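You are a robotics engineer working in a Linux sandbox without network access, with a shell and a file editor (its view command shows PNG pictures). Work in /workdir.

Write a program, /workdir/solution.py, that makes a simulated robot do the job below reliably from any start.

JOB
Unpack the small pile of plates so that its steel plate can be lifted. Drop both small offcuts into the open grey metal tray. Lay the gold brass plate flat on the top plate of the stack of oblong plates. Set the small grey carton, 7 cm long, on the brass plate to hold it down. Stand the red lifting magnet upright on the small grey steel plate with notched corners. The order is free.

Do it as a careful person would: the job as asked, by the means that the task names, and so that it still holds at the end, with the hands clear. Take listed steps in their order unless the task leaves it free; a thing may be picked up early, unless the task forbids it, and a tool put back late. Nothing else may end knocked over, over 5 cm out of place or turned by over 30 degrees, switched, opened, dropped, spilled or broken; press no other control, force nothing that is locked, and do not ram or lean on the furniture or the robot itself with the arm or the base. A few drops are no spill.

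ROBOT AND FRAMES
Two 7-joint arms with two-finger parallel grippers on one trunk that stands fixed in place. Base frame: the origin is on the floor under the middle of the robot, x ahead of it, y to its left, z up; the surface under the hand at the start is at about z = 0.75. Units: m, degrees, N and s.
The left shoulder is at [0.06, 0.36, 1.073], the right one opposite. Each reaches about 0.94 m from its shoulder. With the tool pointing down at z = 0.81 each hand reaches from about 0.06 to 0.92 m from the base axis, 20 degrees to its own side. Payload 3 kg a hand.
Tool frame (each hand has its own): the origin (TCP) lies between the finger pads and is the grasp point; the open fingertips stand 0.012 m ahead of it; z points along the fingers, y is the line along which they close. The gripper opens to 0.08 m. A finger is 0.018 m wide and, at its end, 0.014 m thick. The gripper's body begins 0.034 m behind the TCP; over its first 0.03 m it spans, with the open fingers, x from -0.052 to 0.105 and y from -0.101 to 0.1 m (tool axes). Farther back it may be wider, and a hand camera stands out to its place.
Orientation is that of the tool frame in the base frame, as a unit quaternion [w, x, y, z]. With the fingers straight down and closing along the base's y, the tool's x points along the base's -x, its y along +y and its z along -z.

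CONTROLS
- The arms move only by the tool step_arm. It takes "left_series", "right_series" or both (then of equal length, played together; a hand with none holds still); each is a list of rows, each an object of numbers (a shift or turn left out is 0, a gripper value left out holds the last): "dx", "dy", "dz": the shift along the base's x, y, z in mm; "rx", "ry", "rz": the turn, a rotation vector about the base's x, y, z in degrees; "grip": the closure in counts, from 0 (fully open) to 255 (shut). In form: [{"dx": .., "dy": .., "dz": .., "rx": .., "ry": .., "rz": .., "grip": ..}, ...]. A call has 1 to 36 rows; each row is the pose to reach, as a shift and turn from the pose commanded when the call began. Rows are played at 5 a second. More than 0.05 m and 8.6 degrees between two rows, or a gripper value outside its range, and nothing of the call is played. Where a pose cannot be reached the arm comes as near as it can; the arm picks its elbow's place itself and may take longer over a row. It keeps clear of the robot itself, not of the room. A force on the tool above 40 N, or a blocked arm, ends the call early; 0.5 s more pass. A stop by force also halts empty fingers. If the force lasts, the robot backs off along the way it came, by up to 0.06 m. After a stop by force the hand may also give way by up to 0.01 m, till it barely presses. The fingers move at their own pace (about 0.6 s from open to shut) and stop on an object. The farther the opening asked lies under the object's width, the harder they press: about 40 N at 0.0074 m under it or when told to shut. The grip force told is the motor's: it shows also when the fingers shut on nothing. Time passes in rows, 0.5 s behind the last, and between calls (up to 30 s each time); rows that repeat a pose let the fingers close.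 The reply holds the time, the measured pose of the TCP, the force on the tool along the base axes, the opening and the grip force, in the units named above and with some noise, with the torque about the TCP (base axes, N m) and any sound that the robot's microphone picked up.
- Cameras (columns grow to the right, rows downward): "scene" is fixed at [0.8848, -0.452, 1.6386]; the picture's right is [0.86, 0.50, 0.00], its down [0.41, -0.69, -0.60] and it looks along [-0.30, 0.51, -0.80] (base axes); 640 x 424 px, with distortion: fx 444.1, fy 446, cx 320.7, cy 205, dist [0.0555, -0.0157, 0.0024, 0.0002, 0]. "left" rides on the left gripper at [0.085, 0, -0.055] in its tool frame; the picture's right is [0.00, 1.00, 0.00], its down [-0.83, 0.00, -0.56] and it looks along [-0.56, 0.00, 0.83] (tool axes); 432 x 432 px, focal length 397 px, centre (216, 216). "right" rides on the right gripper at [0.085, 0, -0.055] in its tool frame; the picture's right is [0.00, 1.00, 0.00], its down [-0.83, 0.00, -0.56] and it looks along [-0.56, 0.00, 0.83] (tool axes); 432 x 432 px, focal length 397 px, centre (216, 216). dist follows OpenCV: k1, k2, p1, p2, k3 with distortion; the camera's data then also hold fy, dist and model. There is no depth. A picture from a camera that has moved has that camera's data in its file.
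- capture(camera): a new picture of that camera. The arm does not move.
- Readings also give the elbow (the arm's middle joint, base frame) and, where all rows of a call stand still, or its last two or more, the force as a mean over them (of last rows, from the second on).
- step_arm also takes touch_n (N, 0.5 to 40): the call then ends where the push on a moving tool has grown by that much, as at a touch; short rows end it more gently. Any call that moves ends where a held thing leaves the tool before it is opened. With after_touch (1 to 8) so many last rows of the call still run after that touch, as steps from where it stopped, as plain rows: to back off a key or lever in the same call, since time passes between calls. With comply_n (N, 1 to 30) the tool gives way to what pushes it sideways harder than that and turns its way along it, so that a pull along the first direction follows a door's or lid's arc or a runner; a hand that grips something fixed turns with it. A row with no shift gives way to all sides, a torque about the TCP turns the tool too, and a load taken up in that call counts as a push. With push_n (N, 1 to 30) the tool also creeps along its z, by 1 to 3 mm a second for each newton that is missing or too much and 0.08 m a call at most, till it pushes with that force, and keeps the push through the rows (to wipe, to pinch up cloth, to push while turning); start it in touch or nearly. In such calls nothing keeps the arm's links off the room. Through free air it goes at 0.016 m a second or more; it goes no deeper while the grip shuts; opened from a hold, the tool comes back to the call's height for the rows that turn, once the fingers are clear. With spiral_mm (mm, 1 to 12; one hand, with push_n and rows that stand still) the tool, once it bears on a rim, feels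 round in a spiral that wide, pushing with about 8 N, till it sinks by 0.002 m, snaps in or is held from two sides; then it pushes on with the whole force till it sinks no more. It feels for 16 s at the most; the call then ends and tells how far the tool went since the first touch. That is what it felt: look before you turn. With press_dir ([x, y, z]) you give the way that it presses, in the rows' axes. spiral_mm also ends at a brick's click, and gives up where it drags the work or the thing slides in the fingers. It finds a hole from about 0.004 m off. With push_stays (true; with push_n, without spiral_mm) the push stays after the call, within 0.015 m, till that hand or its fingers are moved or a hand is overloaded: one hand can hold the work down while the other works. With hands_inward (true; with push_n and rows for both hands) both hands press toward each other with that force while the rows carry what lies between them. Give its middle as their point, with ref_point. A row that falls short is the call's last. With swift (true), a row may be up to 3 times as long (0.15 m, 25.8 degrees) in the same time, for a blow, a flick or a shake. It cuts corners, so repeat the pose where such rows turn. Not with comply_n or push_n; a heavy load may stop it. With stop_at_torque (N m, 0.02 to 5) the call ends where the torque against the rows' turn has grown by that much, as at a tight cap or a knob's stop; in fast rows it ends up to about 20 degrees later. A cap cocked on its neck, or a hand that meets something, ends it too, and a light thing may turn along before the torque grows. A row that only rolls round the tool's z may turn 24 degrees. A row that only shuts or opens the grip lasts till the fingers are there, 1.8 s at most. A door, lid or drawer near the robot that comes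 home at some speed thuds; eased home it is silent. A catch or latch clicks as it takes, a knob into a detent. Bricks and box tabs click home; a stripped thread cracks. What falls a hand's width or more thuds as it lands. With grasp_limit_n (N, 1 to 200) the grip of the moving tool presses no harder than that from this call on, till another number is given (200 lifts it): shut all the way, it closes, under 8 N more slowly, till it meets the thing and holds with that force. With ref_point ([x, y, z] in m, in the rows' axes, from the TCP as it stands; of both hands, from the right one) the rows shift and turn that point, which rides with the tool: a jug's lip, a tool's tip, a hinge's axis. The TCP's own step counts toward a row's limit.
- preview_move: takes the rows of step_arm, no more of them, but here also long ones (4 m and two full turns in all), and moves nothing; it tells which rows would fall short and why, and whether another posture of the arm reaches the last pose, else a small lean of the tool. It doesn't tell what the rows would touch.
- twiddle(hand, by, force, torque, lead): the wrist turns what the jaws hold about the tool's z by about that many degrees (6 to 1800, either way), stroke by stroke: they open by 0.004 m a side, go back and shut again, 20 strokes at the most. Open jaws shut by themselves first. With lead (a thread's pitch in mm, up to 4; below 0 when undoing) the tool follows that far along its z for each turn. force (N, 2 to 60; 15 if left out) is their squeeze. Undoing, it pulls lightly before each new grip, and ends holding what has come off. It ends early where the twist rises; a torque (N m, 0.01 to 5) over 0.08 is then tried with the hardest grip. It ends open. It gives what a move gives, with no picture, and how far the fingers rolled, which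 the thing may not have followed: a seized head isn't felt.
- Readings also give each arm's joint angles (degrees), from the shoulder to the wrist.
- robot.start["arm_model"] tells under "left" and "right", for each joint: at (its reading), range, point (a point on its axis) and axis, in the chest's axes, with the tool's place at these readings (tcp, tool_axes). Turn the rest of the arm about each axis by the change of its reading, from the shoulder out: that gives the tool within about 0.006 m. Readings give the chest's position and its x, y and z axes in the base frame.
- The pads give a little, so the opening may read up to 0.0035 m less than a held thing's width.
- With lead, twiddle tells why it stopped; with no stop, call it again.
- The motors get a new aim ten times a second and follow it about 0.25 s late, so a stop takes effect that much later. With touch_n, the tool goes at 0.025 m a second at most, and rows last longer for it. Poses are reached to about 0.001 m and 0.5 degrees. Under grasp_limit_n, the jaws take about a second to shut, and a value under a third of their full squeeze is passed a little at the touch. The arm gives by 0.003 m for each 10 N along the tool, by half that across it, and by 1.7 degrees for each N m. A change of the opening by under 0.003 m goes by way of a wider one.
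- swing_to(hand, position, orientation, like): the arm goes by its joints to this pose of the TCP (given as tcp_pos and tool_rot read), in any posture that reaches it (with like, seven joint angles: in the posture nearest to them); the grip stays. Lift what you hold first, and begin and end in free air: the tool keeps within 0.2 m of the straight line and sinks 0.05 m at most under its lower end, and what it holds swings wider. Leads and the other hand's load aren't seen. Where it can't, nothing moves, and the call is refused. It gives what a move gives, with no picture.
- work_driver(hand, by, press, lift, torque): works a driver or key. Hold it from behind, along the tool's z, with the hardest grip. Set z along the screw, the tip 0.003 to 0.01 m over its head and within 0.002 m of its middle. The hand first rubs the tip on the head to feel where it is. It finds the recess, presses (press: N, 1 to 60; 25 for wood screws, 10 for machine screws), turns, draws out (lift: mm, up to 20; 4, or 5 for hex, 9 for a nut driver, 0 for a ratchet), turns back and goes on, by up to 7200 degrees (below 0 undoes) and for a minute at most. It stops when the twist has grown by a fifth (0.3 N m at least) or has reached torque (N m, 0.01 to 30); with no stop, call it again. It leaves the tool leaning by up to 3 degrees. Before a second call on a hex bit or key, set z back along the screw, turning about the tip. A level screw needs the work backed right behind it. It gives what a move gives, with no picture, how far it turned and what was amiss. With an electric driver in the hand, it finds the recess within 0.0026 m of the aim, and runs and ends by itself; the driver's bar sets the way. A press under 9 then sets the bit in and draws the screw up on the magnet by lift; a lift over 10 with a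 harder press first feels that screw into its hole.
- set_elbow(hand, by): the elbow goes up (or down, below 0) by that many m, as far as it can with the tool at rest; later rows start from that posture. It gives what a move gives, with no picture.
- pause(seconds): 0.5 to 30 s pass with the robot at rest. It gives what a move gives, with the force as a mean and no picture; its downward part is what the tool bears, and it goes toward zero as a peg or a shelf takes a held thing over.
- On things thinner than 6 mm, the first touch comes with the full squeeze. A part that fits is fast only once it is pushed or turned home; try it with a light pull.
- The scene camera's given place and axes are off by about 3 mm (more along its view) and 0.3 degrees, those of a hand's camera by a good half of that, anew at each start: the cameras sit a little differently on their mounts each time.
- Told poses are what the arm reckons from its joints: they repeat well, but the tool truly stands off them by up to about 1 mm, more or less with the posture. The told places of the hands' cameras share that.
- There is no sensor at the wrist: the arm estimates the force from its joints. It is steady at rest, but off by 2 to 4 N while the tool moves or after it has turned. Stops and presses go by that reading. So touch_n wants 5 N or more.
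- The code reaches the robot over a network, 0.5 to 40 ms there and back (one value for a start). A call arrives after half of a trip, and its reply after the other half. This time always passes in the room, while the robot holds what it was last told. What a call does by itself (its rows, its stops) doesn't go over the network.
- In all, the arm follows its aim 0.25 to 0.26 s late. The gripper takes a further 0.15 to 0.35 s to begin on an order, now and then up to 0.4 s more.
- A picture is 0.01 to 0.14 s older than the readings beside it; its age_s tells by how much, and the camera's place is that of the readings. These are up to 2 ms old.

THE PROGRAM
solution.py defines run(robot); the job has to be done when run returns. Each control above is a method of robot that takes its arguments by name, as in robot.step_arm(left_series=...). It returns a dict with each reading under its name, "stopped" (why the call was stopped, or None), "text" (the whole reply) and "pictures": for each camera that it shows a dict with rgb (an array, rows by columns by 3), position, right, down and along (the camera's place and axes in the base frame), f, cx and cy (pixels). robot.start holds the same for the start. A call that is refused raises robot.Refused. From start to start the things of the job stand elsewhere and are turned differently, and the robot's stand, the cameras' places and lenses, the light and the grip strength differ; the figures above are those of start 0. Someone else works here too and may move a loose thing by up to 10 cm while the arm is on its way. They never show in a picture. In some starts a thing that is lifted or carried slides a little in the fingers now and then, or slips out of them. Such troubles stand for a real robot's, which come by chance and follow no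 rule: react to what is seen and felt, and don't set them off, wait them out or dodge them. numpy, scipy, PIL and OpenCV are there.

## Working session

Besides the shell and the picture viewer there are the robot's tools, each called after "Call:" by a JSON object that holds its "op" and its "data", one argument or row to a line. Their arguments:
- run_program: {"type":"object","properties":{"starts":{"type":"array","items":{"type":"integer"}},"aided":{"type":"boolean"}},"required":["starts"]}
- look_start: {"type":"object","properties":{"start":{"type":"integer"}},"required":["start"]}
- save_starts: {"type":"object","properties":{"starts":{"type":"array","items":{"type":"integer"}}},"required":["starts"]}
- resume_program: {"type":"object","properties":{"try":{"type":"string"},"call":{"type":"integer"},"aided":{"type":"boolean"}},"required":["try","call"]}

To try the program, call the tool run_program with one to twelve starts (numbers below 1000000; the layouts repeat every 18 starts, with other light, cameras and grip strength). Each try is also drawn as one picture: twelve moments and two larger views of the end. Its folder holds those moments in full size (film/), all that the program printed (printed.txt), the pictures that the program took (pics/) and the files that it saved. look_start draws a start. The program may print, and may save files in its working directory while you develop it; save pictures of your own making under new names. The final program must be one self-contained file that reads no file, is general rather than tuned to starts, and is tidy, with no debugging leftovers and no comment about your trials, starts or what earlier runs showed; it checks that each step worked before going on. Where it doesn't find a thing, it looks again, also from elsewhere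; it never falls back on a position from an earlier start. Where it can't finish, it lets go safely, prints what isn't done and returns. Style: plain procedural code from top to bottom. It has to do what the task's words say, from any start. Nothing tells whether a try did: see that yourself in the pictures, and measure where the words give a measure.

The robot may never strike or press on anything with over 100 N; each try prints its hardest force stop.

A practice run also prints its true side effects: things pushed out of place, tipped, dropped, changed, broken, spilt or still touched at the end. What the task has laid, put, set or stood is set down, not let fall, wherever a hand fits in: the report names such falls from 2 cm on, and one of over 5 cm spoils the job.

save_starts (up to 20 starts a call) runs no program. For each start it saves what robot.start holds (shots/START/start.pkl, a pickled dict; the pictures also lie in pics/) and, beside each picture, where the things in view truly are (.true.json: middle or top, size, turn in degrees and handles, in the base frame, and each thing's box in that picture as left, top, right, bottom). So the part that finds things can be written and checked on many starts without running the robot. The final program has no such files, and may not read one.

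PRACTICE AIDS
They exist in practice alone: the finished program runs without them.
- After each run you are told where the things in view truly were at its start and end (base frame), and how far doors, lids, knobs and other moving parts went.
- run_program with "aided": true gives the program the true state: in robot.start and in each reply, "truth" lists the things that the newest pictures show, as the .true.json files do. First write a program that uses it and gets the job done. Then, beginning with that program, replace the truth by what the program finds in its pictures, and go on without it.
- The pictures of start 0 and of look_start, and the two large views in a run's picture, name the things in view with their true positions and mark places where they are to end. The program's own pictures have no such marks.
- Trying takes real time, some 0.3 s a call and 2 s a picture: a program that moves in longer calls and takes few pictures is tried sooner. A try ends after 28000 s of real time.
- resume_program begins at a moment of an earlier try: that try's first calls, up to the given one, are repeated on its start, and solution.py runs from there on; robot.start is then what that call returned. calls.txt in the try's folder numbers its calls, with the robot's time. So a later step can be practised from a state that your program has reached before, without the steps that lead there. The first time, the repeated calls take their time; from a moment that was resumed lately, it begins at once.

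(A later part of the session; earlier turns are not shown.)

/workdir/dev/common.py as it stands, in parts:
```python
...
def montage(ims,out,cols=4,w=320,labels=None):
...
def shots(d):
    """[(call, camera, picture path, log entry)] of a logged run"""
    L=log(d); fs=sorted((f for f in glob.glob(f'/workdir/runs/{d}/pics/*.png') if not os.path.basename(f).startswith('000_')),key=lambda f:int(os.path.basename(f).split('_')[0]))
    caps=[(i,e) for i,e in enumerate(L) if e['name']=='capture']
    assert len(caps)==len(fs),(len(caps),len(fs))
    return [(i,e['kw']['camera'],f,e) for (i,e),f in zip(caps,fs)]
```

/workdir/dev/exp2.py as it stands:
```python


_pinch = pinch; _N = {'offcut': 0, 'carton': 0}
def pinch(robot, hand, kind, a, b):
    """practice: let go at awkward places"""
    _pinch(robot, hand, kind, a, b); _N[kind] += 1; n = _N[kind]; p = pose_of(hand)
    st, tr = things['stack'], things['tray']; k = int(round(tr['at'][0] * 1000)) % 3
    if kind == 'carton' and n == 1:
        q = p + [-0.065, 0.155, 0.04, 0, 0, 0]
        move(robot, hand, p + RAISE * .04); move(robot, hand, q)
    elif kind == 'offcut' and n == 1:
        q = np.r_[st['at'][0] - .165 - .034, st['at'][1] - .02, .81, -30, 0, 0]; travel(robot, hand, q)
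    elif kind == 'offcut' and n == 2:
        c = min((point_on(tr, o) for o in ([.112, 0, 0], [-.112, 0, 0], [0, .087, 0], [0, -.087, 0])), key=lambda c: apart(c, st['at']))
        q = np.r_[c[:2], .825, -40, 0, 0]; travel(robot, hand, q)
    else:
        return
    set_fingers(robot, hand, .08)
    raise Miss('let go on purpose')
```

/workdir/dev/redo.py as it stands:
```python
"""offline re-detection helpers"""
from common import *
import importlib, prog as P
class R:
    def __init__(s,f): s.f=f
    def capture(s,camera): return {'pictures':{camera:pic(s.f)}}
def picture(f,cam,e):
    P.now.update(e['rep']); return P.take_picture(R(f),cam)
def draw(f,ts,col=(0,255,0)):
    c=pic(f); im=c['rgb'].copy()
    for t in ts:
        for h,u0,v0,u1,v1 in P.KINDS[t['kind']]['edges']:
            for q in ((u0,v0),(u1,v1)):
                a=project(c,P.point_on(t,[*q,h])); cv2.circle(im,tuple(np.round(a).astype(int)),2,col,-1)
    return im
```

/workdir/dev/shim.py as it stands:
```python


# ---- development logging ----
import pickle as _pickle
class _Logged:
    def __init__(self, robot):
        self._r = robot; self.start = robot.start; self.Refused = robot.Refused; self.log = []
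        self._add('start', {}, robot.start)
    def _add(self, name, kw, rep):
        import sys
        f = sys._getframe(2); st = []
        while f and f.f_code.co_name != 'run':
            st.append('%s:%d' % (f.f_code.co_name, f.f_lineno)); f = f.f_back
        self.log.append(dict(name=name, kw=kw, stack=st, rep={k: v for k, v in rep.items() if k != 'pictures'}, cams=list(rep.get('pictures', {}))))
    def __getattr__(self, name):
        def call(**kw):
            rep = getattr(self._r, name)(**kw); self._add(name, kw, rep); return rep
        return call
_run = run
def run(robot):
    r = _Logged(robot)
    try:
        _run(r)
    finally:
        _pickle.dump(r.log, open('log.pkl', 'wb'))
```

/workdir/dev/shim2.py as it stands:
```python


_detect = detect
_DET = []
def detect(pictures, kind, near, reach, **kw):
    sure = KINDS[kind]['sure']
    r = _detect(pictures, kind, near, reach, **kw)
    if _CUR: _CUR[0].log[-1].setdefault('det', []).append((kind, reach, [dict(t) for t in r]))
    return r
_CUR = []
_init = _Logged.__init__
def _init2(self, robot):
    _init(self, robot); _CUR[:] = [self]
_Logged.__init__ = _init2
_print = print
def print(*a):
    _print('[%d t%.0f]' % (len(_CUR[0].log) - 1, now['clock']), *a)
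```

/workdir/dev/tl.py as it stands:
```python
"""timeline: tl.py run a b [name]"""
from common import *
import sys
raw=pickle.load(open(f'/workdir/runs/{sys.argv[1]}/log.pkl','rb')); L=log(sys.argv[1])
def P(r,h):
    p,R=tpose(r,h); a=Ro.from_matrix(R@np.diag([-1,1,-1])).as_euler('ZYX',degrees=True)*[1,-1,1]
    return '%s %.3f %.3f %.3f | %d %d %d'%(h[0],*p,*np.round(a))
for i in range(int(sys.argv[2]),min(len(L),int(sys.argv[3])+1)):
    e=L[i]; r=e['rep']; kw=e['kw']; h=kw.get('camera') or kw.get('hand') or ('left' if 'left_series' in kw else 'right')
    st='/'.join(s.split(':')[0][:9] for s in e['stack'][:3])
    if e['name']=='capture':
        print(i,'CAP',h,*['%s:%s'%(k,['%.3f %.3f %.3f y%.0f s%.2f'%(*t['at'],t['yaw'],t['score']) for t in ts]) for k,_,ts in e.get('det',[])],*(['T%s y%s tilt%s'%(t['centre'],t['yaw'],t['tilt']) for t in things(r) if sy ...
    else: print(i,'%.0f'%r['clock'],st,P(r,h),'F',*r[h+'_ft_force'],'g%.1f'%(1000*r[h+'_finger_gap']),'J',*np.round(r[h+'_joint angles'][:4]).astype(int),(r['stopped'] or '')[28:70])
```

Call:
{"op": "run_program", "data": {
  "starts": [23,27,51,24],
  "aided": true
}}

```text
start 23: the program crashed; ended at 41 s after 20 calls; force stops 0; side effects: none; picture: runs/011_start23/film.png
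truly, at the start (base frame, m): aluminium offcut middle [0.67, 0.224, 0.778], turned -176.0 degrees; scrap tray middle [0.455, -0.077, 0.77], turned 171.0 degrees; aluminium offcut middle [0.574, 0.337, 0.778], turned -113.0 degrees; brass cover plate middle [0.73, -0.1, 0.932], turned 0.0 degrees; oblong aluminium plate middle [0.716, 0.427, 0.775], turned -90.0 degrees; lifting magnet middle [0.498, -0.393, 0.818], turned -168.0 degrees; steel cover plate middle [0.73, -0.1, 0.886], turned -90.0 degrees; square carton middle [0.73, -0.1, 0.862], turned -90.0 degrees; tall tool case middle [0.73, -0.1, 0.795], turned -90.0 degrees; lifting magnet switch middle [0.495, -0.38, 0.809], turned to 0.0 degrees (shut 0.0, open 90.0)
truly, at the end (base frame, m): aluminium offcut middle [0.67, 0.224, 0.778], turned -176.0 degrees; scrap tray middle [0.455, -0.077, 0.77], turned 171.0 degrees; aluminium offcut middle [0.574, 0.337, 0.778], turned -113.0 degrees; brass cover plate middle [0.73, -0.1, 0.932], turned 0.0 degrees; oblong aluminium plate middle [0.716, 0.427, 0.775], turned -90.0 degrees; lifting magnet middle [0.498, -0.393, 0.818], turned -168.0 degrees; steel cover plate middle [0.73, -0.1, 0.886], turned -90.0 degrees; square carton middle [0.73, -0.1, 0.862], turned -90.0 degrees; tall tool case middle [0.73, -0.1, 0.795], turned -90.0 degrees; lifting magnet switch middle [0.495, -0.38, 0.809], turned to 0.0 degrees (shut 0.0, open 90.0)
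truly, parts that move: lifting magnet switch turns from 0 (shut) to 90 (open) degrees: 0 at the start, 0 to 0 on the way, 0 at the end
Traceback (most recent call last):
  File "solution.py", line 725, in run
    _run(r)
    ~~~~^^^
  File "solution.py", line 680, in run
    troubles = {name: accomplish(robot, step) for name, step in job.items()}
                      ~~~~~~~~~~^^^^^^^^^^^^^
  File "solution.py", line 653, in accomplish
    if step(robot):
       ~~~~^^^^^^^
  File "solution.py", line 503, in drop_offcuts
    if len(offcuts_in(find_squarely(robot, 'tray', 'left'))) >= 2:
           ~~~~~~~~~~^^^^^^^^^^^^^^^^^^^^^^^^^^^^^^^^^^^^^^
  File "solution.py", line 498, in offcuts_in
    return [t for t in detect([tray['picture']], 'offcut', tray['at'], 0.08, slack) if over('tray', t['at'])]
                       ~~~~~~^^^^^^^^^^^^^^^^^^^^^^^^^^^^^^^^^^^^^^^^^^^^^^^^^^^^^^
TypeError: detect() takes 4 positional arguments but 5 were given

start 27: the program crashed; ended at 35 s after 19 calls; force stops 0; side effects: none; picture: runs/011_start27/film.png
truly, at the start (base frame, m): aluminium offcut middle [0.742, 0.167, 0.778], turned 46.0 degrees; scrap tray middle [0.483, -0.088, 0.77], turned -93.0 degrees; aluminium offcut middle [0.816, 0.401, 0.778], turned -64.0 degrees; brass cover plate middle [0.78, -0.15, 0.932], turned 0.0 degrees; oblong aluminium plate middle [0.766, 0.377, 0.775], turned -90.0 degrees; lifting magnet middle [0.549, -0.337, 0.818], turned -178.0 degrees; steel cover plate middle [0.78, -0.15, 0.886], turned -90.0 degrees; lifting magnet switch middle [0.549, -0.324, 0.809], turned to 0.0 degrees (shut 0.0, open 90.0); square carton middle [0.78, -0.15, 0.862], turned -90.0 degrees; oblong aluminium plate middle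 [0.766, 0.377, 0.772], turned -90.0 degrees; tall tool case middle [0.78, -0.15, 0.795], turned -90.0 degrees; oblong aluminium plate middle [0.766, 0.376, 0.769], turned -90.0 degrees; oblong aluminium plate middle [0.766, 0.377, 0.766], turned -90.0 degrees; oblong aluminium plate middle [0.766, 0.376, 0.763], turned -90.0 degrees; oblong aluminium plate middle [0.766, 0.377, 0.76], turned -90.0 degrees; oblong aluminium plate middle [0.767, 0.377, 0.757], turned -90.0 degrees
truly, at the end (base frame, m): aluminium offcut middle [0.742, 0.167, 0.778], turned 46.0 degrees; scrap tray middle [0.483, -0.088, 0.77], turned -93.0 degrees; aluminium offcut middle [0.816, 0.401, 0.778], turned -64.0 degrees; brass cover plate middle [0.78, -0.15, 0.932], turned 0.0 degrees; oblong aluminium plate middle [0.766, 0.377, 0.775], turned -90.0 degrees; lifting magnet middle [0.549, -0.337, 0.818], turned -178.0 degrees; steel cover plate middle [0.78, -0.15, 0.886], turned -90.0 degrees; lifting magnet switch middle [0.549, -0.324, 0.809], turned to 0.0 degrees (shut 0.0, open 90.0); square carton middle [0.78, -0.15, 0.862], turned -90.0 degrees; tall tool case middle [0.78, -0.15, 0.795], turned -90.0 degrees
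truly, parts that move: lifting magnet switch turns from 0 (shut) to 90 (open) degrees: 0 at the start, 0 to 0 on the way, 0 at the end
Traceback (most recent call last):
  File "solution.py", line 725, in run
    _run(r)
    ~~~~^^^
  File "solution.py", line 680, in run
    troubles = {name: accomplish(robot, step) for name, step in job.items()}
                      ~~~~~~~~~~^^^^^^^^^^^^^
  File "solution.py", line 653, in accomplish
    if step(robot):
       ~~~~^^^^^^^
  File "solution.py", line 503, in drop_offcuts
    if len(offcuts_in(find_squarely(robot, 'tray', 'left'))) >= 2:
           ~~~~~~~~~~^^^^^^^^^^^^^^^^^^^^^^^^^^^^^^^^^^^^^^
  File "solution.py", line 498, in offcuts_in
    return [t for t in detect([tray['picture']], 'offcut', tray['at'], 0.08, slack) if over('tray', t['at'])]
                       ~~~~~~^^^^^^^^^^^^^^^^^^^^^^^^^^^^^^^^^^^^^^^^^^^^^^^^^^^^^^
TypeError: detect() takes 4 positional arguments but 5 were given

start 51: the program crashed; ended at 43 s after 21 calls; force stops 0; side effects: none; picture: runs/011_start51/film.png
truly, at the start (base frame, m): aluminium offcut middle [0.728, 0.219, 0.778], turned -97.0 degrees; scrap tray middle [0.387, -0.175, 0.77], turned 69.0 degrees; aluminium offcut middle [0.601, 0.286, 0.778], turned -69.0 degrees; brass cover plate middle [0.73, -0.2, 0.932], turned 0.0 degrees; oblong aluminium plate middle [0.716, 0.327, 0.775], turned -90.0 degrees; small carton middle [0.73, -0.2, 0.909], turned -90.0 degrees; lifting magnet middle [0.552, -0.263, 0.818], turned 134.0 degrees; steel cover plate middle [0.73, -0.2, 0.886], turned -90.0 degrees; square carton middle [0.73, -0.2, 0.862], turned -90.0 degrees; lifting magnet switch middle [0.562, -0.254, 0.809], turned to 0.0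 degrees (shut 0.0, open 90.0); oblong aluminium plate middle [0.716, 0.327, 0.772], turned -90.0 degrees; oblong aluminium plate middle [0.716, 0.326, 0.769], turned -90.0 degrees; oblong aluminium plate middle [0.716, 0.327, 0.766], turned -90.0 degrees; oblong aluminium plate middle [0.716, 0.326, 0.763], turned -90.0 degrees; oblong aluminium plate middle [0.716, 0.327, 0.76], turned -90.0 degrees; oblong aluminium plate middle [0.717, 0.328, 0.757], turned -90.0 degrees
truly, at the end (base frame, m): aluminium offcut middle [0.728, 0.219, 0.778], turned -97.0 degrees; scrap tray middle [0.387, -0.175, 0.77], turned 69.0 degrees; aluminium offcut middle [0.601, 0.286, 0.778], turned -69.0 degrees; brass cover plate middle [0.73, -0.2, 0.932], turned 0.0 degrees; oblong aluminium plate middle [0.716, 0.327, 0.775], turned -90.0 degrees; small carton middle [0.73, -0.2, 0.909], turned -90.0 degrees; lifting magnet middle [0.552, -0.263, 0.818], turned 134.0 degrees; steel cover plate middle [0.73, -0.2, 0.886], turned -90.0 degrees; lifting magnet switch middle [0.562, -0.254, 0.809], turned to 0.0 degrees (shut 0.0, open 90.0); square carton middle [0.73, -0.2, 0.862], turned -90.0 degrees; tall tool case middle [0.73, -0.2, 0.795], turned -90.0 degrees
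truly, parts that move: lifting magnet switch turns from 0 (shut) to 90 (open) degrees: 0 at the start, 0 to 0 on the way, 0 at the end
Traceback (most recent call last):
  File "solution.py", line 725, in run
    _run(r)
    ~~~~^^^
  File "solution.py", line 680, in run
    troubles = {name: accomplish(robot, step) for name, step in job.items()}
                      ~~~~~~~~~~^^^^^^^^^^^^^
  File "solution.py", line 653, in accomplish
    if step(robot):
       ~~~~^^^^^^^
  File "solution.py", line 503, in drop_offcuts
    if len(offcuts_in(find_squarely(robot, 'tray', 'left'))) >= 2:
           ~~~~~~~~~~^^^^^^^^^^^^^^^^^^^^^^^^^^^^^^^^^^^^^^
  File "solution.py", line 498, in offcuts_in
    return [t for t in detect([tray['picture']], 'offcut', tray['at'], 0.08, slack) if over('tray', t['at'])]
                       ~~~~~~^^^^^^^^^^^^^^^^^^^^^^^^^^^^^^^^^^^^^^^^^^^^^^^^^^^^^^
TypeError: detect() takes 4 positional arguments but 5 were given

start 24: the program crashed; ended at 36 s after 18 calls; force stops 0; side effects: none; picture: runs/011_start24/film.png
truly, at the start (base frame, m): aluminium offcut middle [0.801, 0.236, 0.778], turned 104.0 degrees; scrap tray middle [0.538, -0.127, 0.77], turned 83.0 degrees; aluminium offcut middle [0.85, 0.196, 0.778], turned -80.0 degrees; brass cover plate middle [0.78, -0.2, 0.932], turned 0.0 degrees; oblong aluminium plate middle [0.766, 0.327, 0.775], turned -90.0 degrees; lifting magnet middle [0.456, -0.272, 0.818], turned -175.0 degrees; steel cover plate middle [0.78, -0.2, 0.886], turned -90.0 degrees; square carton middle [0.78, -0.2, 0.862], turned -90.0 degrees; lifting magnet switch middle [0.455, -0.259, 0.809], turned to 0.0 degrees (shut 0.0, open 90.0); oblong aluminium plate middle [0.766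, 0.327, 0.772], turned -90.0 degrees; oblong aluminium plate middle [0.766, 0.326, 0.769], turned -90.0 degrees; oblong aluminium plate middle [0.766, 0.326, 0.763], turned -90.0 degrees; tall tool case middle [0.78, -0.2, 0.795], turned -90.0 degrees; oblong aluminium plate middle [0.766, 0.327, 0.76], turned -90.0 degrees; oblong aluminium plate middle [0.767, 0.327, 0.757], turned -90.0 degrees; oblong aluminium plate middle [0.766, 0.327, 0.754], turned -90.0 degrees
truly, at the end (base frame, m): aluminium offcut middle [0.801, 0.236, 0.778], turned 104.0 degrees; scrap tray middle [0.538, -0.127, 0.77], turned 83.0 degrees; aluminium offcut middle [0.85, 0.196, 0.778], turned -80.0 degrees; brass cover plate middle [0.78, -0.2, 0.932], turned 0.0 degrees; oblong aluminium plate middle [0.766, 0.327, 0.775], turned -90.0 degrees; lifting magnet middle [0.456, -0.272, 0.818], turned -175.0 degrees; steel cover plate middle [0.78, -0.2, 0.886], turned -90.0 degrees; lifting magnet switch middle [0.455, -0.259, 0.809], turned to 0.0 degrees (shut 0.0, open 90.0); tall tool case middle [0.78, -0.2, 0.795], turned -90.0 degrees
truly, parts that move: lifting magnet switch turns from 0 (shut) to 90 (open) degrees: 0 at the start, 0 to 0 on the way, 0 at the end
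Traceback (most recent call last):
  File "solution.py", line 725, in run
    _run(r)
    ~~~~^^^
  File "solution.py", line 680, in run
    troubles = {name: accomplish(robot, step) for name, step in job.items()}
                      ~~~~~~~~~~^^^^^^^^^^^^^
  File "solution.py", line 653, in accomplish
    if step(robot):
       ~~~~^^^^^^^
  File "solution.py", line 503, in drop_offcuts
    if len(offcuts_in(find_squarely(robot, 'tray', 'left'))) >= 2:
           ~~~~~~~~~~^^^^^^^^^^^^^^^^^^^^^^^^^^^^^^^^^^^^^^
  File "solution.py", line 498, in offcuts_in
    return [t for t in detect([tray['picture']], 'offcut', tray['at'], 0.08, slack) if over('tray', t['at'])]
                       ~~~~~~^^^^^^^^^^^^^^^^^^^^^^^^^^^^^^^^^^^^^^^^^^^^^^^^^^^^^^
TypeError: detect() takes 4 positional arguments but 5 were given
```

```bash
cd /workdir/dev; sed -i 's/near, reach, \*\*kw)/near, reach, *a, **kw)/' shim2.py; grep -n "kw" shim2.py; cat prog.py exp2.py shim.py shim2.py > ../solution.py
```

```text
5:def detect(pictures, kind, near, reach, *a, **kw):
7:    r = _detect(pictures, kind, near, reach, *a, **kw)
```

Call:
{"op": "run_program", "data": {
  "starts": [23,27,51,24],
  "aided": true
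}}

```text
start 23: the program ran to its end; ended at 328 s after 213 calls; force stops 1, the hardest at 40 N; side effects: none; picture: runs/012_start23/film.png
truly, at the start (base frame, m): aluminium offcut middle [0.67, 0.224, 0.778], turned -176.0 degrees; scrap tray middle [0.455, -0.077, 0.77], turned 171.0 degrees; aluminium offcut middle [0.574, 0.337, 0.778], turned -113.0 degrees; brass cover plate middle [0.73, -0.1, 0.932], turned 0.0 degrees; oblong aluminium plate middle [0.716, 0.427, 0.775], turned -90.0 degrees; lifting magnet middle [0.498, -0.393, 0.818], turned -168.0 degrees; steel cover plate middle [0.73, -0.1, 0.886], turned -90.0 degrees; square carton middle [0.73, -0.1, 0.862], turned -90.0 degrees; tall tool case middle [0.73, -0.1, 0.795], turned -90.0 degrees; lifting magnet switch middle [0.495, -0.38, 0.809], turned to 0.0 degrees (shut 0.0, open 90.0)
truly, at the end (base frame, m): aluminium offcut middle [0.427, -0.073, 0.755], turned 40.0 degrees; scrap tray middle [0.455, -0.08, 0.77], turned 170.0 degrees; aluminium offcut middle [0.483, -0.082, 0.755], turned -137.0 degrees; brass cover plate middle [0.712, 0.427, 0.777], turned 1.0 degrees; oblong aluminium plate middle [0.716, 0.427, 0.775], turned -90.0 degrees; small carton middle [0.712, 0.432, 0.8], turned -90.0 degrees; lifting magnet middle [0.731, -0.107, 0.954], turned -180.0 degrees; steel cover plate middle [0.73, -0.1, 0.886], turned -90.0 degrees; oblong aluminium plate middle [0.716, 0.427, 0.772], turned -90.0 degrees; oblong aluminium plate middle [0.716, 0.426, 0.769], turned -90.0 degrees; oblong aluminium plate middle [0.716, 0.427, 0.766], turned -90.0 degrees; oblong aluminium plate middle [0.716, 0.426, 0.763], turned -90.0 degrees; oblong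 aluminium plate middle [0.716, 0.427, 0.76], turned -90.0 degrees; oblong aluminium plate middle [0.717, 0.427, 0.757], turned -90.0 degrees; oblong aluminium plate middle [0.716, 0.427, 0.754], turned -90.0 degrees; oblong aluminium plate middle [0.716, 0.426, 0.751], turned -90.0 degrees
truly, parts that move: lifting magnet switch turns from 0 (shut) to 90 (open) degrees: 0 at the start, 0 to 0 on the way, 0 at the end; suction lifter lever turns from 0 (shut) to 55 (open) degrees: -0 at the start, -0 to -0 on the way, -0 at the end
[34 t59] Trying again: let go on purpose
[53 t87] Trying again: let go on purpose
[94 t139] Trying again: the fingers did not get the offcut
[156 t234] Trying again: let go on purpose
[213 t328] Done: offcuts into the tray
[213 t328] Done: brass plate onto the stack
[213 t328] Done: carton onto the brass plate
[213 t328] Done: magnet onto the steel plate
[213 t328] Done: hands clear

start 27: the program ran to its end; ended at 336 s after 233 calls; force stops 0; side effects: far pack was dropped, not set down; small carton was let fall 18 cm into its place; picture: runs/012_start27/film.png
truly, at the start (base frame, m): aluminium offcut middle [0.742, 0.167, 0.778], turned 46.0 degrees; scrap tray middle [0.483, -0.088, 0.77], turned -93.0 degrees; aluminium offcut middle [0.816, 0.401, 0.778], turned -64.0 degrees; brass cover plate middle [0.78, -0.15, 0.932], turned 0.0 degrees; oblong aluminium plate middle [0.766, 0.377, 0.775], turned -90.0 degrees; lifting magnet middle [0.549, -0.337, 0.818], turned -178.0 degrees; steel cover plate middle [0.78, -0.15, 0.886], turned -90.0 degrees; lifting magnet switch middle [0.549, -0.324, 0.809], turned to 0.0 degrees (shut 0.0, open 90.0); square carton middle [0.78, -0.15, 0.862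], turned -90.0 degrees; oblong aluminium plate middle [0.766, 0.377, 0.772], turned -90.0 degrees; tall tool case middle [0.78, -0.15, 0.795], turned -90.0 degrees; oblong aluminium plate middle [0.766, 0.376, 0.769], turned -90.0 degrees; oblong aluminium plate middle [0.766, 0.377, 0.766], turned -90.0 degrees; oblong aluminium plate middle [0.766, 0.376, 0.763], turned -90.0 degrees; oblong aluminium plate middle [0.766, 0.377, 0.76], turned -90.0 degrees; oblong aluminium plate middle [0.767, 0.377, 0.757], turned -90.0 degrees
truly, at the end (base frame, m): aluminium offcut middle [0.489, -0.122, 0.755], turned 43.0 degrees; scrap tray middle [0.488, -0.093, 0.77], turned -92.0 degrees; aluminium offcut middle [0.49, -0.065, 0.755], turned -134.0 degrees; brass cover plate middle [0.767, 0.375, 0.777], turned 0.0 degrees; oblong aluminium plate middle [0.766, 0.377, 0.775], turned -90.0 degrees; small carton middle [0.716, 0.005, 0.772], turned -90.0 degrees; lifting magnet middle [0.782, -0.156, 0.954], turned 179.0 degrees; steel cover plate middle [0.78, -0.15, 0.886], turned -90.0 degrees; oblong aluminium plate middle [0.766, 0.377, 0.772], turned -90.0 degrees; oblong aluminium plate middle [0.766, 0.376, 0.769], turned -90.0 degrees; oblong aluminium plate middle [0.766, 0.377, 0.766], turned -90.0 degrees; oblong aluminium plate middle [0.766, 0.376, 0.763], turned -90.0 degrees; oblong aluminium plate middle [0.766, 0.377, 0.76], turned -90.0 degrees; oblong aluminium plate middle [0.767, 0.377, 0.757], turned -90.0 degrees; oblong aluminium plate middle [0.766, 0.377, 0.754], turned -90.0 degrees; oblong aluminium plate middle [0.766, 0.376, 0.751], turned -90.0 degrees
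truly, parts that move: lifting magnet switch turns from 0 (shut) to 90 (open) degrees: 0 at the start, 0 to 0 on the way, 0 at the end; suction lifter lever turns from 0 (shut) to 55 (open) degrees: -0 at the start, -0 to -0 on the way, -0 at the end
[33 t55] Trying again: let go on purpose
[54 t84] Trying again: let go on purpose
[99 t139] Trying again: the fingers did not get the offcut
[116 t162] Trying again: the fingers did not get the offcut
[133 t183] Trying again: the fingers did not get the offcut
[195 t273] Trying again: let go on purpose
[233 t336] Done: offcuts into the tray
[233 t336] Done: brass plate onto the stack
[233 t336] Not done: carton onto the brass plate (the hand has no room above the carton)
[233 t336] Done: magnet onto the steel plate
[233 t336] Done: hands clear

start 51: the program ran to its end; ended at 312 s after 202 calls; force stops 0; side effects: none; picture: runs/012_start51/film.png
truly, at the start (base frame, m): aluminium offcut middle [0.728, 0.219, 0.778], turned -97.0 degrees; scrap tray middle [0.387, -0.175, 0.77], turned 69.0 degrees; aluminium offcut middle [0.601, 0.286, 0.778], turned -69.0 degrees; brass cover plate middle [0.73, -0.2, 0.932], turned 0.0 degrees; oblong aluminium plate middle [0.716, 0.327, 0.775], turned -90.0 degrees; small carton middle [0.73, -0.2, 0.909], turned -90.0 degrees; lifting magnet middle [0.552, -0.263, 0.818], turned 134.0 degrees; steel cover plate middle [0.73, -0.2, 0.886], turned -90.0 degrees; square carton middle [0.73, -0.2, 0.862], turned -90.0 degrees; lifting magnet switch middle [0.562, -0.254, 0.809], turned to 0.0 degrees (shut 0.0, open 90.0); oblong aluminium plate middle [0.716, 0.327, 0.772], turned -90.0 degrees; oblong aluminium plate middle [0.716, 0.326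, 0.769], turned -90.0 degrees; oblong aluminium plate middle [0.716, 0.327, 0.766], turned -90.0 degrees; oblong aluminium plate middle [0.716, 0.326, 0.763], turned -90.0 degrees; oblong aluminium plate middle [0.716, 0.327, 0.76], turned -90.0 degrees; oblong aluminium plate middle [0.717, 0.328, 0.757], turned -90.0 degrees
truly, at the end (base frame, m): aluminium offcut middle [0.377, -0.2, 0.755], turned -150.0 degrees; scrap tray middle [0.387, -0.175, 0.77], turned 69.0 degrees; aluminium offcut middle [0.396, -0.147, 0.755], turned -56.0 degrees; brass cover plate middle [0.715, 0.322, 0.777], turned 0.0 degrees; oblong aluminium plate middle [0.716, 0.327, 0.775], turned -90.0 degrees; small carton middle [0.717, 0.324, 0.8], turned -90.0 degrees; lifting magnet middle [0.734, -0.206, 0.954], turned 179.0 degrees; steel cover plate middle [0.73, -0.2, 0.886], turned -90.0 degrees; oblong aluminium plate middle [0.716, 0.327, 0.772], turned -90.0 degrees; oblong aluminium plate middle [0.716, 0.326, 0.769], turned -90.0 degrees; oblong aluminium plate middle [0.716, 0.327, 0.766], turned -90.0 degrees; oblong aluminium plate middle [0.716, 0.326, 0.763], turned -90.0 degrees; oblong aluminium plate middle [0.716, 0.327, 0.76], turned -90.0 degrees; oblong aluminium plate middle [0.717, 0.327, 0.757], turned -90.0 degrees; oblong aluminium plate middle [0.716, 0.326, 0.751], turned -90.0 degrees
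truly, parts that move: lifting magnet switch turns from 0 (shut) to 90 (open) degrees: 0 at the start, 0 to 0 on the way, 0 at the end; suction lifter lever turns from 0 (shut) to 55 (open) degrees: -0 at the start, -0 to -0 on the way, -0 at the end
[35 t65] Trying again: let go on purpose
[52 t90] Trying again: let go on purpose
[146 t224] Trying again: let go on purpose
[202 t312] Done: offcuts into the tray
[202 t312] Done: brass plate onto the stack
[202 t312] Done: carton onto the brass plate
[202 t312] Done: magnet onto the steel plate
[202 t312] Done: hands clear

start 24: the program ran to its end; ended at 455 s after 295 calls; force stops 0; side effects: far pack was dropped, not set down; small carton was let fall 18 cm into its place; picture: runs/012_start24/film.png
truly, at the start (base frame, m): aluminium offcut middle [0.801, 0.236, 0.778], turned 104.0 degrees; scrap tray middle [0.538, -0.127, 0.77], turned 83.0 degrees; aluminium offcut middle [0.85, 0.196, 0.778], turned -80.0 degrees; brass cover plate middle [0.78, -0.2, 0.932], turned 0.0 degrees; oblong aluminium plate middle [0.766, 0.327, 0.775], turned -90.0 degrees; lifting magnet middle [0.456, -0.272, 0.818], turned -175.0 degrees; steel cover plate middle [0.78, -0.2, 0.886], turned -90.0 degrees; square carton middle [0.78, -0.2, 0.862], turned -90.0 degrees; lifting magnet switch middle [0.455, -0.259, 0.809], turned to 0.0 degrees (shut 0.0, open 90.0); oblong aluminium plate middle [0.766, 0.327, 0.772], turned -90.0 degrees; oblong aluminium plate middle [0.766, 0.326, 0.769], turned -90.0 degrees; oblong aluminium plate middle [0.766, 0.326, 0.763], turned -90.0 degrees; tall tool case middle [0.78, -0.2, 0.795], turned -90.0 degrees; oblong aluminium plate middle [0.766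, 0.327, 0.76], turned -90.0 degrees; oblong aluminium plate middle [0.767, 0.327, 0.757], turned -90.0 degrees; oblong aluminium plate middle [0.766, 0.327, 0.754], turned -90.0 degrees
truly, at the end (base frame, m): aluminium offcut middle [0.547, -0.086, 0.755], turned 45.0 degrees; scrap tray middle [0.537, -0.13, 0.77], turned 82.0 degrees; aluminium offcut middle [0.57, -0.042, 0.77], turned 68.0 degrees; brass cover plate middle [0.763, 0.323, 0.777], turned 0.0 degrees; oblong aluminium plate middle [0.766, 0.327, 0.775], turned -90.0 degrees; small carton middle [0.713, -0.045, 0.772], turned -90.0 degrees; lifting magnet middle [0.782, -0.206, 0.954], turned 180.0 degrees; steel cover plate middle [0.78, -0.2, 0.886], turned -90.0 degrees; oblong aluminium plate middle [0.766, 0.327, 0.772], turned -90.0 degrees; oblong aluminium plate middle [0.766, 0.326, 0.769], turned -90.0 degrees
truly, parts that move: lifting magnet switch turns from 0 (shut) to 90 (open) degrees: 0 at the start, 0 to 0 on the way, 0 at the end; suction lifter lever turns from 0 (shut) to 55 (open) degrees: -0 at the start, -0 to -0 on the way, -0 at the end
[32 t61] Trying again: let go on purpose
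[49 t85] Trying again: let go on purpose
[69 t111] Trying again: the load slipped out of the fingers
[97 t148] Trying again: the load slipped out of the fingers
[196 t301] Trying again: let go on purpose
[295 t455] Not done: offcuts into the tray (the offcut is not to be seen)
[295 t455] Done: brass plate onto the stack
[295 t455] Not done: carton onto the brass plate (the hand has no room above the carton)
[295 t455] Done: magnet onto the steel plate
[295 t455] Done: hands clear
```

```bash
cd /workdir/dev; python3 tl.py 012_start23 60 112 offcut | grep -B3 -A1 "passed its\|touch_dow" | cut -c1-175; echo;  python3 tl.py 012_start27 90 150 offcut | grep -B3 -A1 "touch_dow" | grep -v close_in | cut -c1-175; echo; python3 tl.py 012_start24 84 104 offcut | cut -c1-175; python3 - <<'E'
from redo import *
ims=[];lab=[]
for run,a,b in (('012_start23',85,92),('012_start27',90,96),('012_start24',86,118)):
  for i,cam,f,e in shots(run):
    if a<=i<=b: ims.append(draw(f,[t for k,_,ts in e['det'] if k=='offcut' for t in ts])); lab.append(run[-2:]+':%d'%i)
print(lab)
montage(ims[:12],'/tmp/a.png',4,360,lab)
E
```

```text
62 CAP left offcut:['0.575 0.337 0.777 y66 s0.70'] T[0.468, 0.012, 0.751] y141.0 tilt0 T[0.574, 0.337, 0.778] y-113.0 tilt0
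63 98 move/close_in/drop_offc l 0.575 0.338 0.838 | -24 0 0 F 0.2 -0.5 -1.3 g60.0 J 0 18 2 134 
64 100 move/drop_offc/accomplis l 0.575 0.337 0.799 | -24 0 0 F 0.2 0.6 1.7 g60.0 J 0 24 2 134 
65 102 move/touch_dow/drop_offc l 0.575 0.337 0.790 | -24 0 0 F -0.1 -1.3 0.2 g60.0 J 0 25 2 133 : the force on the tool changed by as much
66 104 set_finge/pinch/pinch l 0.575 0.337 0.790 | -24 0 0 F 0.3 -0.8 0.0 g38.8 J 0 25 2 133 
--
87 CAP left offcut:['0.468 0.011 0.750 y140 s0.67'] T[0.468, 0.012, 0.751] y141.0 tilt0 T[0.484, -0.079, 0.755] y-136.0 tilt0
88 130 move/close_in/drop_offc l 0.467 0.011 0.812 | -130 0 0 F -2.3 0.0 -0.1 g59.6 J 24 25 16 129 
89 133 move/drop_offc/accomplis l 0.468 0.011 0.772 | -130 0 0 F -0.5 1.2 2.7 g59.6 J 26 31 13 128 
90 134 move/touch_dow/drop_offc l 0.468 0.011 0.769 | -130 0 0 F 0.7 0.6 -0.4 g59.6 J 26 32 13 127 : the force on the tool changed by as much
91 135 move/touch_dow/drop_offc l 0.469 0.010 0.768 | -130 0 1 F 0.0 -0.1 0.0 g59.6 J 26 32 13 128 : the force on the tool changed by as much
92 136 move/touch_dow/drop_offc l 0.468 0.010 0.768 | -130 0 0 F 1.1 0.8 0.6 g59.6 J 26 32 13 128 : the force on the tool changed by as much
93 138 set_finge/pinch/pinch l 0.468 0.011 0.768 | -130 0 0 F 1.2 -0.1 -0.9 g0.0 J 25 32 13 127 
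--
104 CAP left offcut:['0.468 0.012 0.750 y141 s0.74'] T[0.468, 0.012, 0.751] y141.0 tilt0 T[0.483, -0.082, 0.755] y-137.0 tilt0
105 153 move/close_in/drop_offc l 0.468 0.011 0.812 | 51 0 0 F 6.0 1.4 1.9 g60.0 J 34 24 6 129 
106 155 move/drop_offc/accomplis l 0.468 0.011 0.772 | 51 0 0 F -0.6 -1.5 -1.4 g60.0 J 34 30 5 128 
107 157 move/touch_dow/drop_offc l 0.468 0.011 0.763 | 51 0 0 F 0.1 0.7 1.0 g60.0 J 35 32 5 128 : the force on the tool changed by as much
108 159 set_finge/pinch/pinch l 0.468 0.011 0.763 | 51 0 0 F 0.0 1.2 0.9 g38.8 J 35 32 5 128 

92 CAP left offcut:['0.489 0.023 0.750 y50 s0.62'] T[0.484, -0.117, 0.755] y42.0 tilt0 T[0.489, 0.022, 0.751] y-131.0 tilt0
94 133 move/drop_offc/accomplis l 0.490 0.023 0.802 | 50 0 -1 F 1.5 1.3 2.7 g60.3 J 24 28 13 127 : the force on the tool changed by as much
95 134 move/touch_dow/drop_offc l 0.490 0.023 0.802 | 50 0 0 F -0.6 0.2 0.9 g60.0 J 24 28 13 127 : the force on the tool changed by as much
96 136 move/touch_dow/drop_offc l 0.490 0.023 0.801 | 50 0 -1 F 0.0 0.4 0.7 g59.8 J 24 28 13 127 : the force on the tool changed by as much
97 137 move/touch_dow/drop_offc l 0.490 0.023 0.802 | 49 0 -1 F 0.6 -0.5 1.9 g60.0 J 24 28 13 127 : the force on the tool changed by as much
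98 138 set_finge/pinch/pinch l 0.490 0.023 0.801 | 50 0 0 F 0.6 -1.2 0.7 g0.0 J 23 28 14 127 
--
109 CAP left offcut:['0.488 0.022 0.750 y50 s0.74'] T[0.484, -0.119, 0.755] y41.0 tilt0 T[0.489, 0.022, 0.751] y-131.0 tilt0
111 156 move/drop_offc/accomplis l 0.489 0.022 0.802 | -131 0 0 F -1.2 0.5 2.5 g59.3 J 10 30 26 126 : the force on the tool changed by as much
112 157 move/touch_dow/drop_offc l 0.489 0.022 0.802 | -131 0 1 F 0.3 1.1 1.0 g59.6 J 10 30 26 126 : the force on the tool changed by as much
113 158 move/touch_dow/drop_offc l 0.489 0.022 0.802 | -131 0 1 F -0.3 -0.1 1.6 g59.6 J 10 30 26 126 : the force on the tool changed by as much
114 159 move/touch_dow/drop_offc l 0.488 0.021 0.802 | -131 0 0 F 0.1 -0.9 1.1 g59.8 J 10 30 26 126 : the force on the tool changed by as much
115 160 set_finge/pinch/pinch l 0.488 0.022 0.802 | -131 0 0 F 0.8 0.0 0.1 g0.0 J 10 30 26 126 
--
126 CAP left offcut:['0.487 0.020 0.750 y50 s0.57'] T[0.484, -0.12, 0.755] y40.0 tilt0 T[0.489, 0.022, 0.751] y-131.0 tilt0
128 177 move/drop_offc/accomplis l 0.483 0.015 0.803 | -130 -10 0 F -1.4 -0.6 1.2 g60.0 J 18 29 21 125 : the force on the tool changed by as much
129 178 move/touch_dow/drop_offc l 0.483 0.015 0.803 | -130 -10 1 F 0.1 0.5 2.2 g59.6 J 18 29 21 125 : the force on the tool changed by as much
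130 179 move/touch_dow/drop_offc l 0.483 0.015 0.803 | -130 -10 1 F -0.7 0.3 1.7 g59.8 J 18 29 21 125 : the force on the tool changed by as much
131 180 move/touch_dow/drop_offc l 0.483 0.015 0.803 | -130 -10 0 F 0.2 0.8 3.6 g59.8 J 18 29 21 125 : the force on the tool changed by as much
132 181 set_finge/pinch/pinch l 0.484 0.015 0.803 | -131 -10 0 F 2.3 -0.7 3.2 g0.0 J 18 29 21 125 
--
143 CAP left offcut:['0.487 0.030 0.750 y38 s0.82'] T[0.489, -0.122, 0.755] y43.0 tilt0 T[0.486, 0.031, 0.751] y-142.0 tilt0
145 197 move/drop_offc/accomplis l 0.487 0.030 0.772 | -52 0 0 F 0.8 1.2 0.2 g59.6 J 23 31 13 127 
146 199 move/touch_dow/drop_offc l 0.487 0.030 0.762 | -53 0 0 F 0.4 0.0 0.1 g59.6 J 23 33 12 127 : the force on the tool changed by as much
147 201 set_finge/pinch/pinch l 0.487 0.030 0.762 | -53 0 0 F 0.2 -0.2 0.2 g39.1 J 23 33 12 127 

84 131 move/travel/look_at l 0.586 0.079 1.068 | -28 -13 0 F 1.8 1.4 0.1 g79.9 J 16 17 14 95 
85 CAP left offcut:['0.550 -0.014 0.750 y50 s0.76', '0.548 -0.082 0.754 y45 s0.63'] T[0.547, -0.083, 0.755] y46.0 tilt0 T[0.551, -0.015, 0.751] y-130.0 tilt0
86 133 set_finge/close_in/drop_offc l 0.587 0.079 1.068 | -28 -13 0 F 1.6 0.9 0.0 g60.1 J 16 17 14 95 
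87 136 move/travel/close_in l 0.550 -0.014 0.920 | 50 0 0 F 0.6 -0.4 -0.2 g60.1 J 32 22 6 112 
88 138 move/travel/close_in l 0.550 -0.014 0.817 | 49 0 0 F 2.9 -1.1 1.6 g60.1 J 32 33 5 112 
89 CAP left offcut:['0.552 -0.015 0.750 y52 s0.67'] T[0.547, -0.083, 0.755] y46.0 tilt0 T[0.551, -0.015, 0.751] y-130.0 tilt0
90 139 move/close_in/drop_offc l 0.552 -0.014 0.811 | 53 0 0 F 0.9 0.3 2.8 g60.1 J 33 34 4 112 
91 141 move/drop_offc/accomplis l 0.552 -0.015 0.773 | 53 0 0 F 0.8 -0.9 -0.2 g60.1 J 34 39 4 110 
92 142 move/touch_dow/drop_offc l 0.552 -0.015 0.768 | 53 0 0 F 0.5 0.9 0.7 g60.1 J 34 40 4 110 : the force on the tool changed by as much
93 144 move/touch_dow/drop_offc l 0.551 -0.015 0.762 | 53 0 0 F 0.8 -0.8 -0.1 g60.1 J 34 40 3 110 : the force on the tool changed by as much
94 145 set_finge/pinch/pinch l 0.551 -0.015 0.762 | 52 0 0 F 0.4 -0.1 -0.2 g32.7 J 34 40 3 110 
95 146 move/travel/look_at l 0.551 -0.015 0.920 | 52 0 0 F 0.2 -1.1 -1.4 g32.7 J 33 22 4 112 
96 148 move/travel/look_at l 0.550 -0.054 0.931 | 22 -4 0 F 0.3 -0.2 -1.1 g0.0 J 30 26 11 104 : the held thing left the tool; the comman
97 148 set_finge/move/travel l 0.550 -0.053 0.931 | 22 -4 0 F 0.1 0.8 -1.4 g0.0 J 30 26 11 104 
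98 150 set_finge/let_go/accomplis l 0.550 -0.053 0.931 | 22 -4 0 F 0.2 0.7 -1.3 g30.0 J 30 26 11 104 
99 152 move/travel/look_at l 0.500 -0.088 0.993 | -45 -12 0 F -0.9 3.3 -2.2 g30.0 J 27 27 22 93 
100 154 set_finge/look_at/find l 0.500 -0.088 0.994 | -45 -12 0 F -2.1 3.6 -2.1 g79.9 J 27 27 22 93 
101 CAP left tray:['0.536 -0.129 0.750 y80 s0.98'] offcut:['0.547 -0.086 0.754 y45 s0.87'] T[0.547, -0.086, 0.755] y45.0 tilt0 T[0.57, -0.042, 0.77] y68.0 tilt90
102 155 move/travel/look_at l 0.514 0.013 1.057 | -37 -18 0 F -1.0 2.8 -1.8 g79.9 J 20 17 19 97 
103 CAP left offcut:['0.547 -0.086 0.754 y46 s0.82'] T[0.547, -0.086, 0.755] y45.0 tilt0 T[0.57, -0.042, 0.77] y68.0 tilt90
104 157 move/travel/look_at l 0.506 0.020 1.093 | -38 -19 0 F -1.6 3.2 -2.1 g79.9 J 20 14 19 95 
['23:87', '27:92', '24:89', '24:101', '24:103', '24:105', '24:107', '24:109', '24:111', '24:113', '24:116']
```

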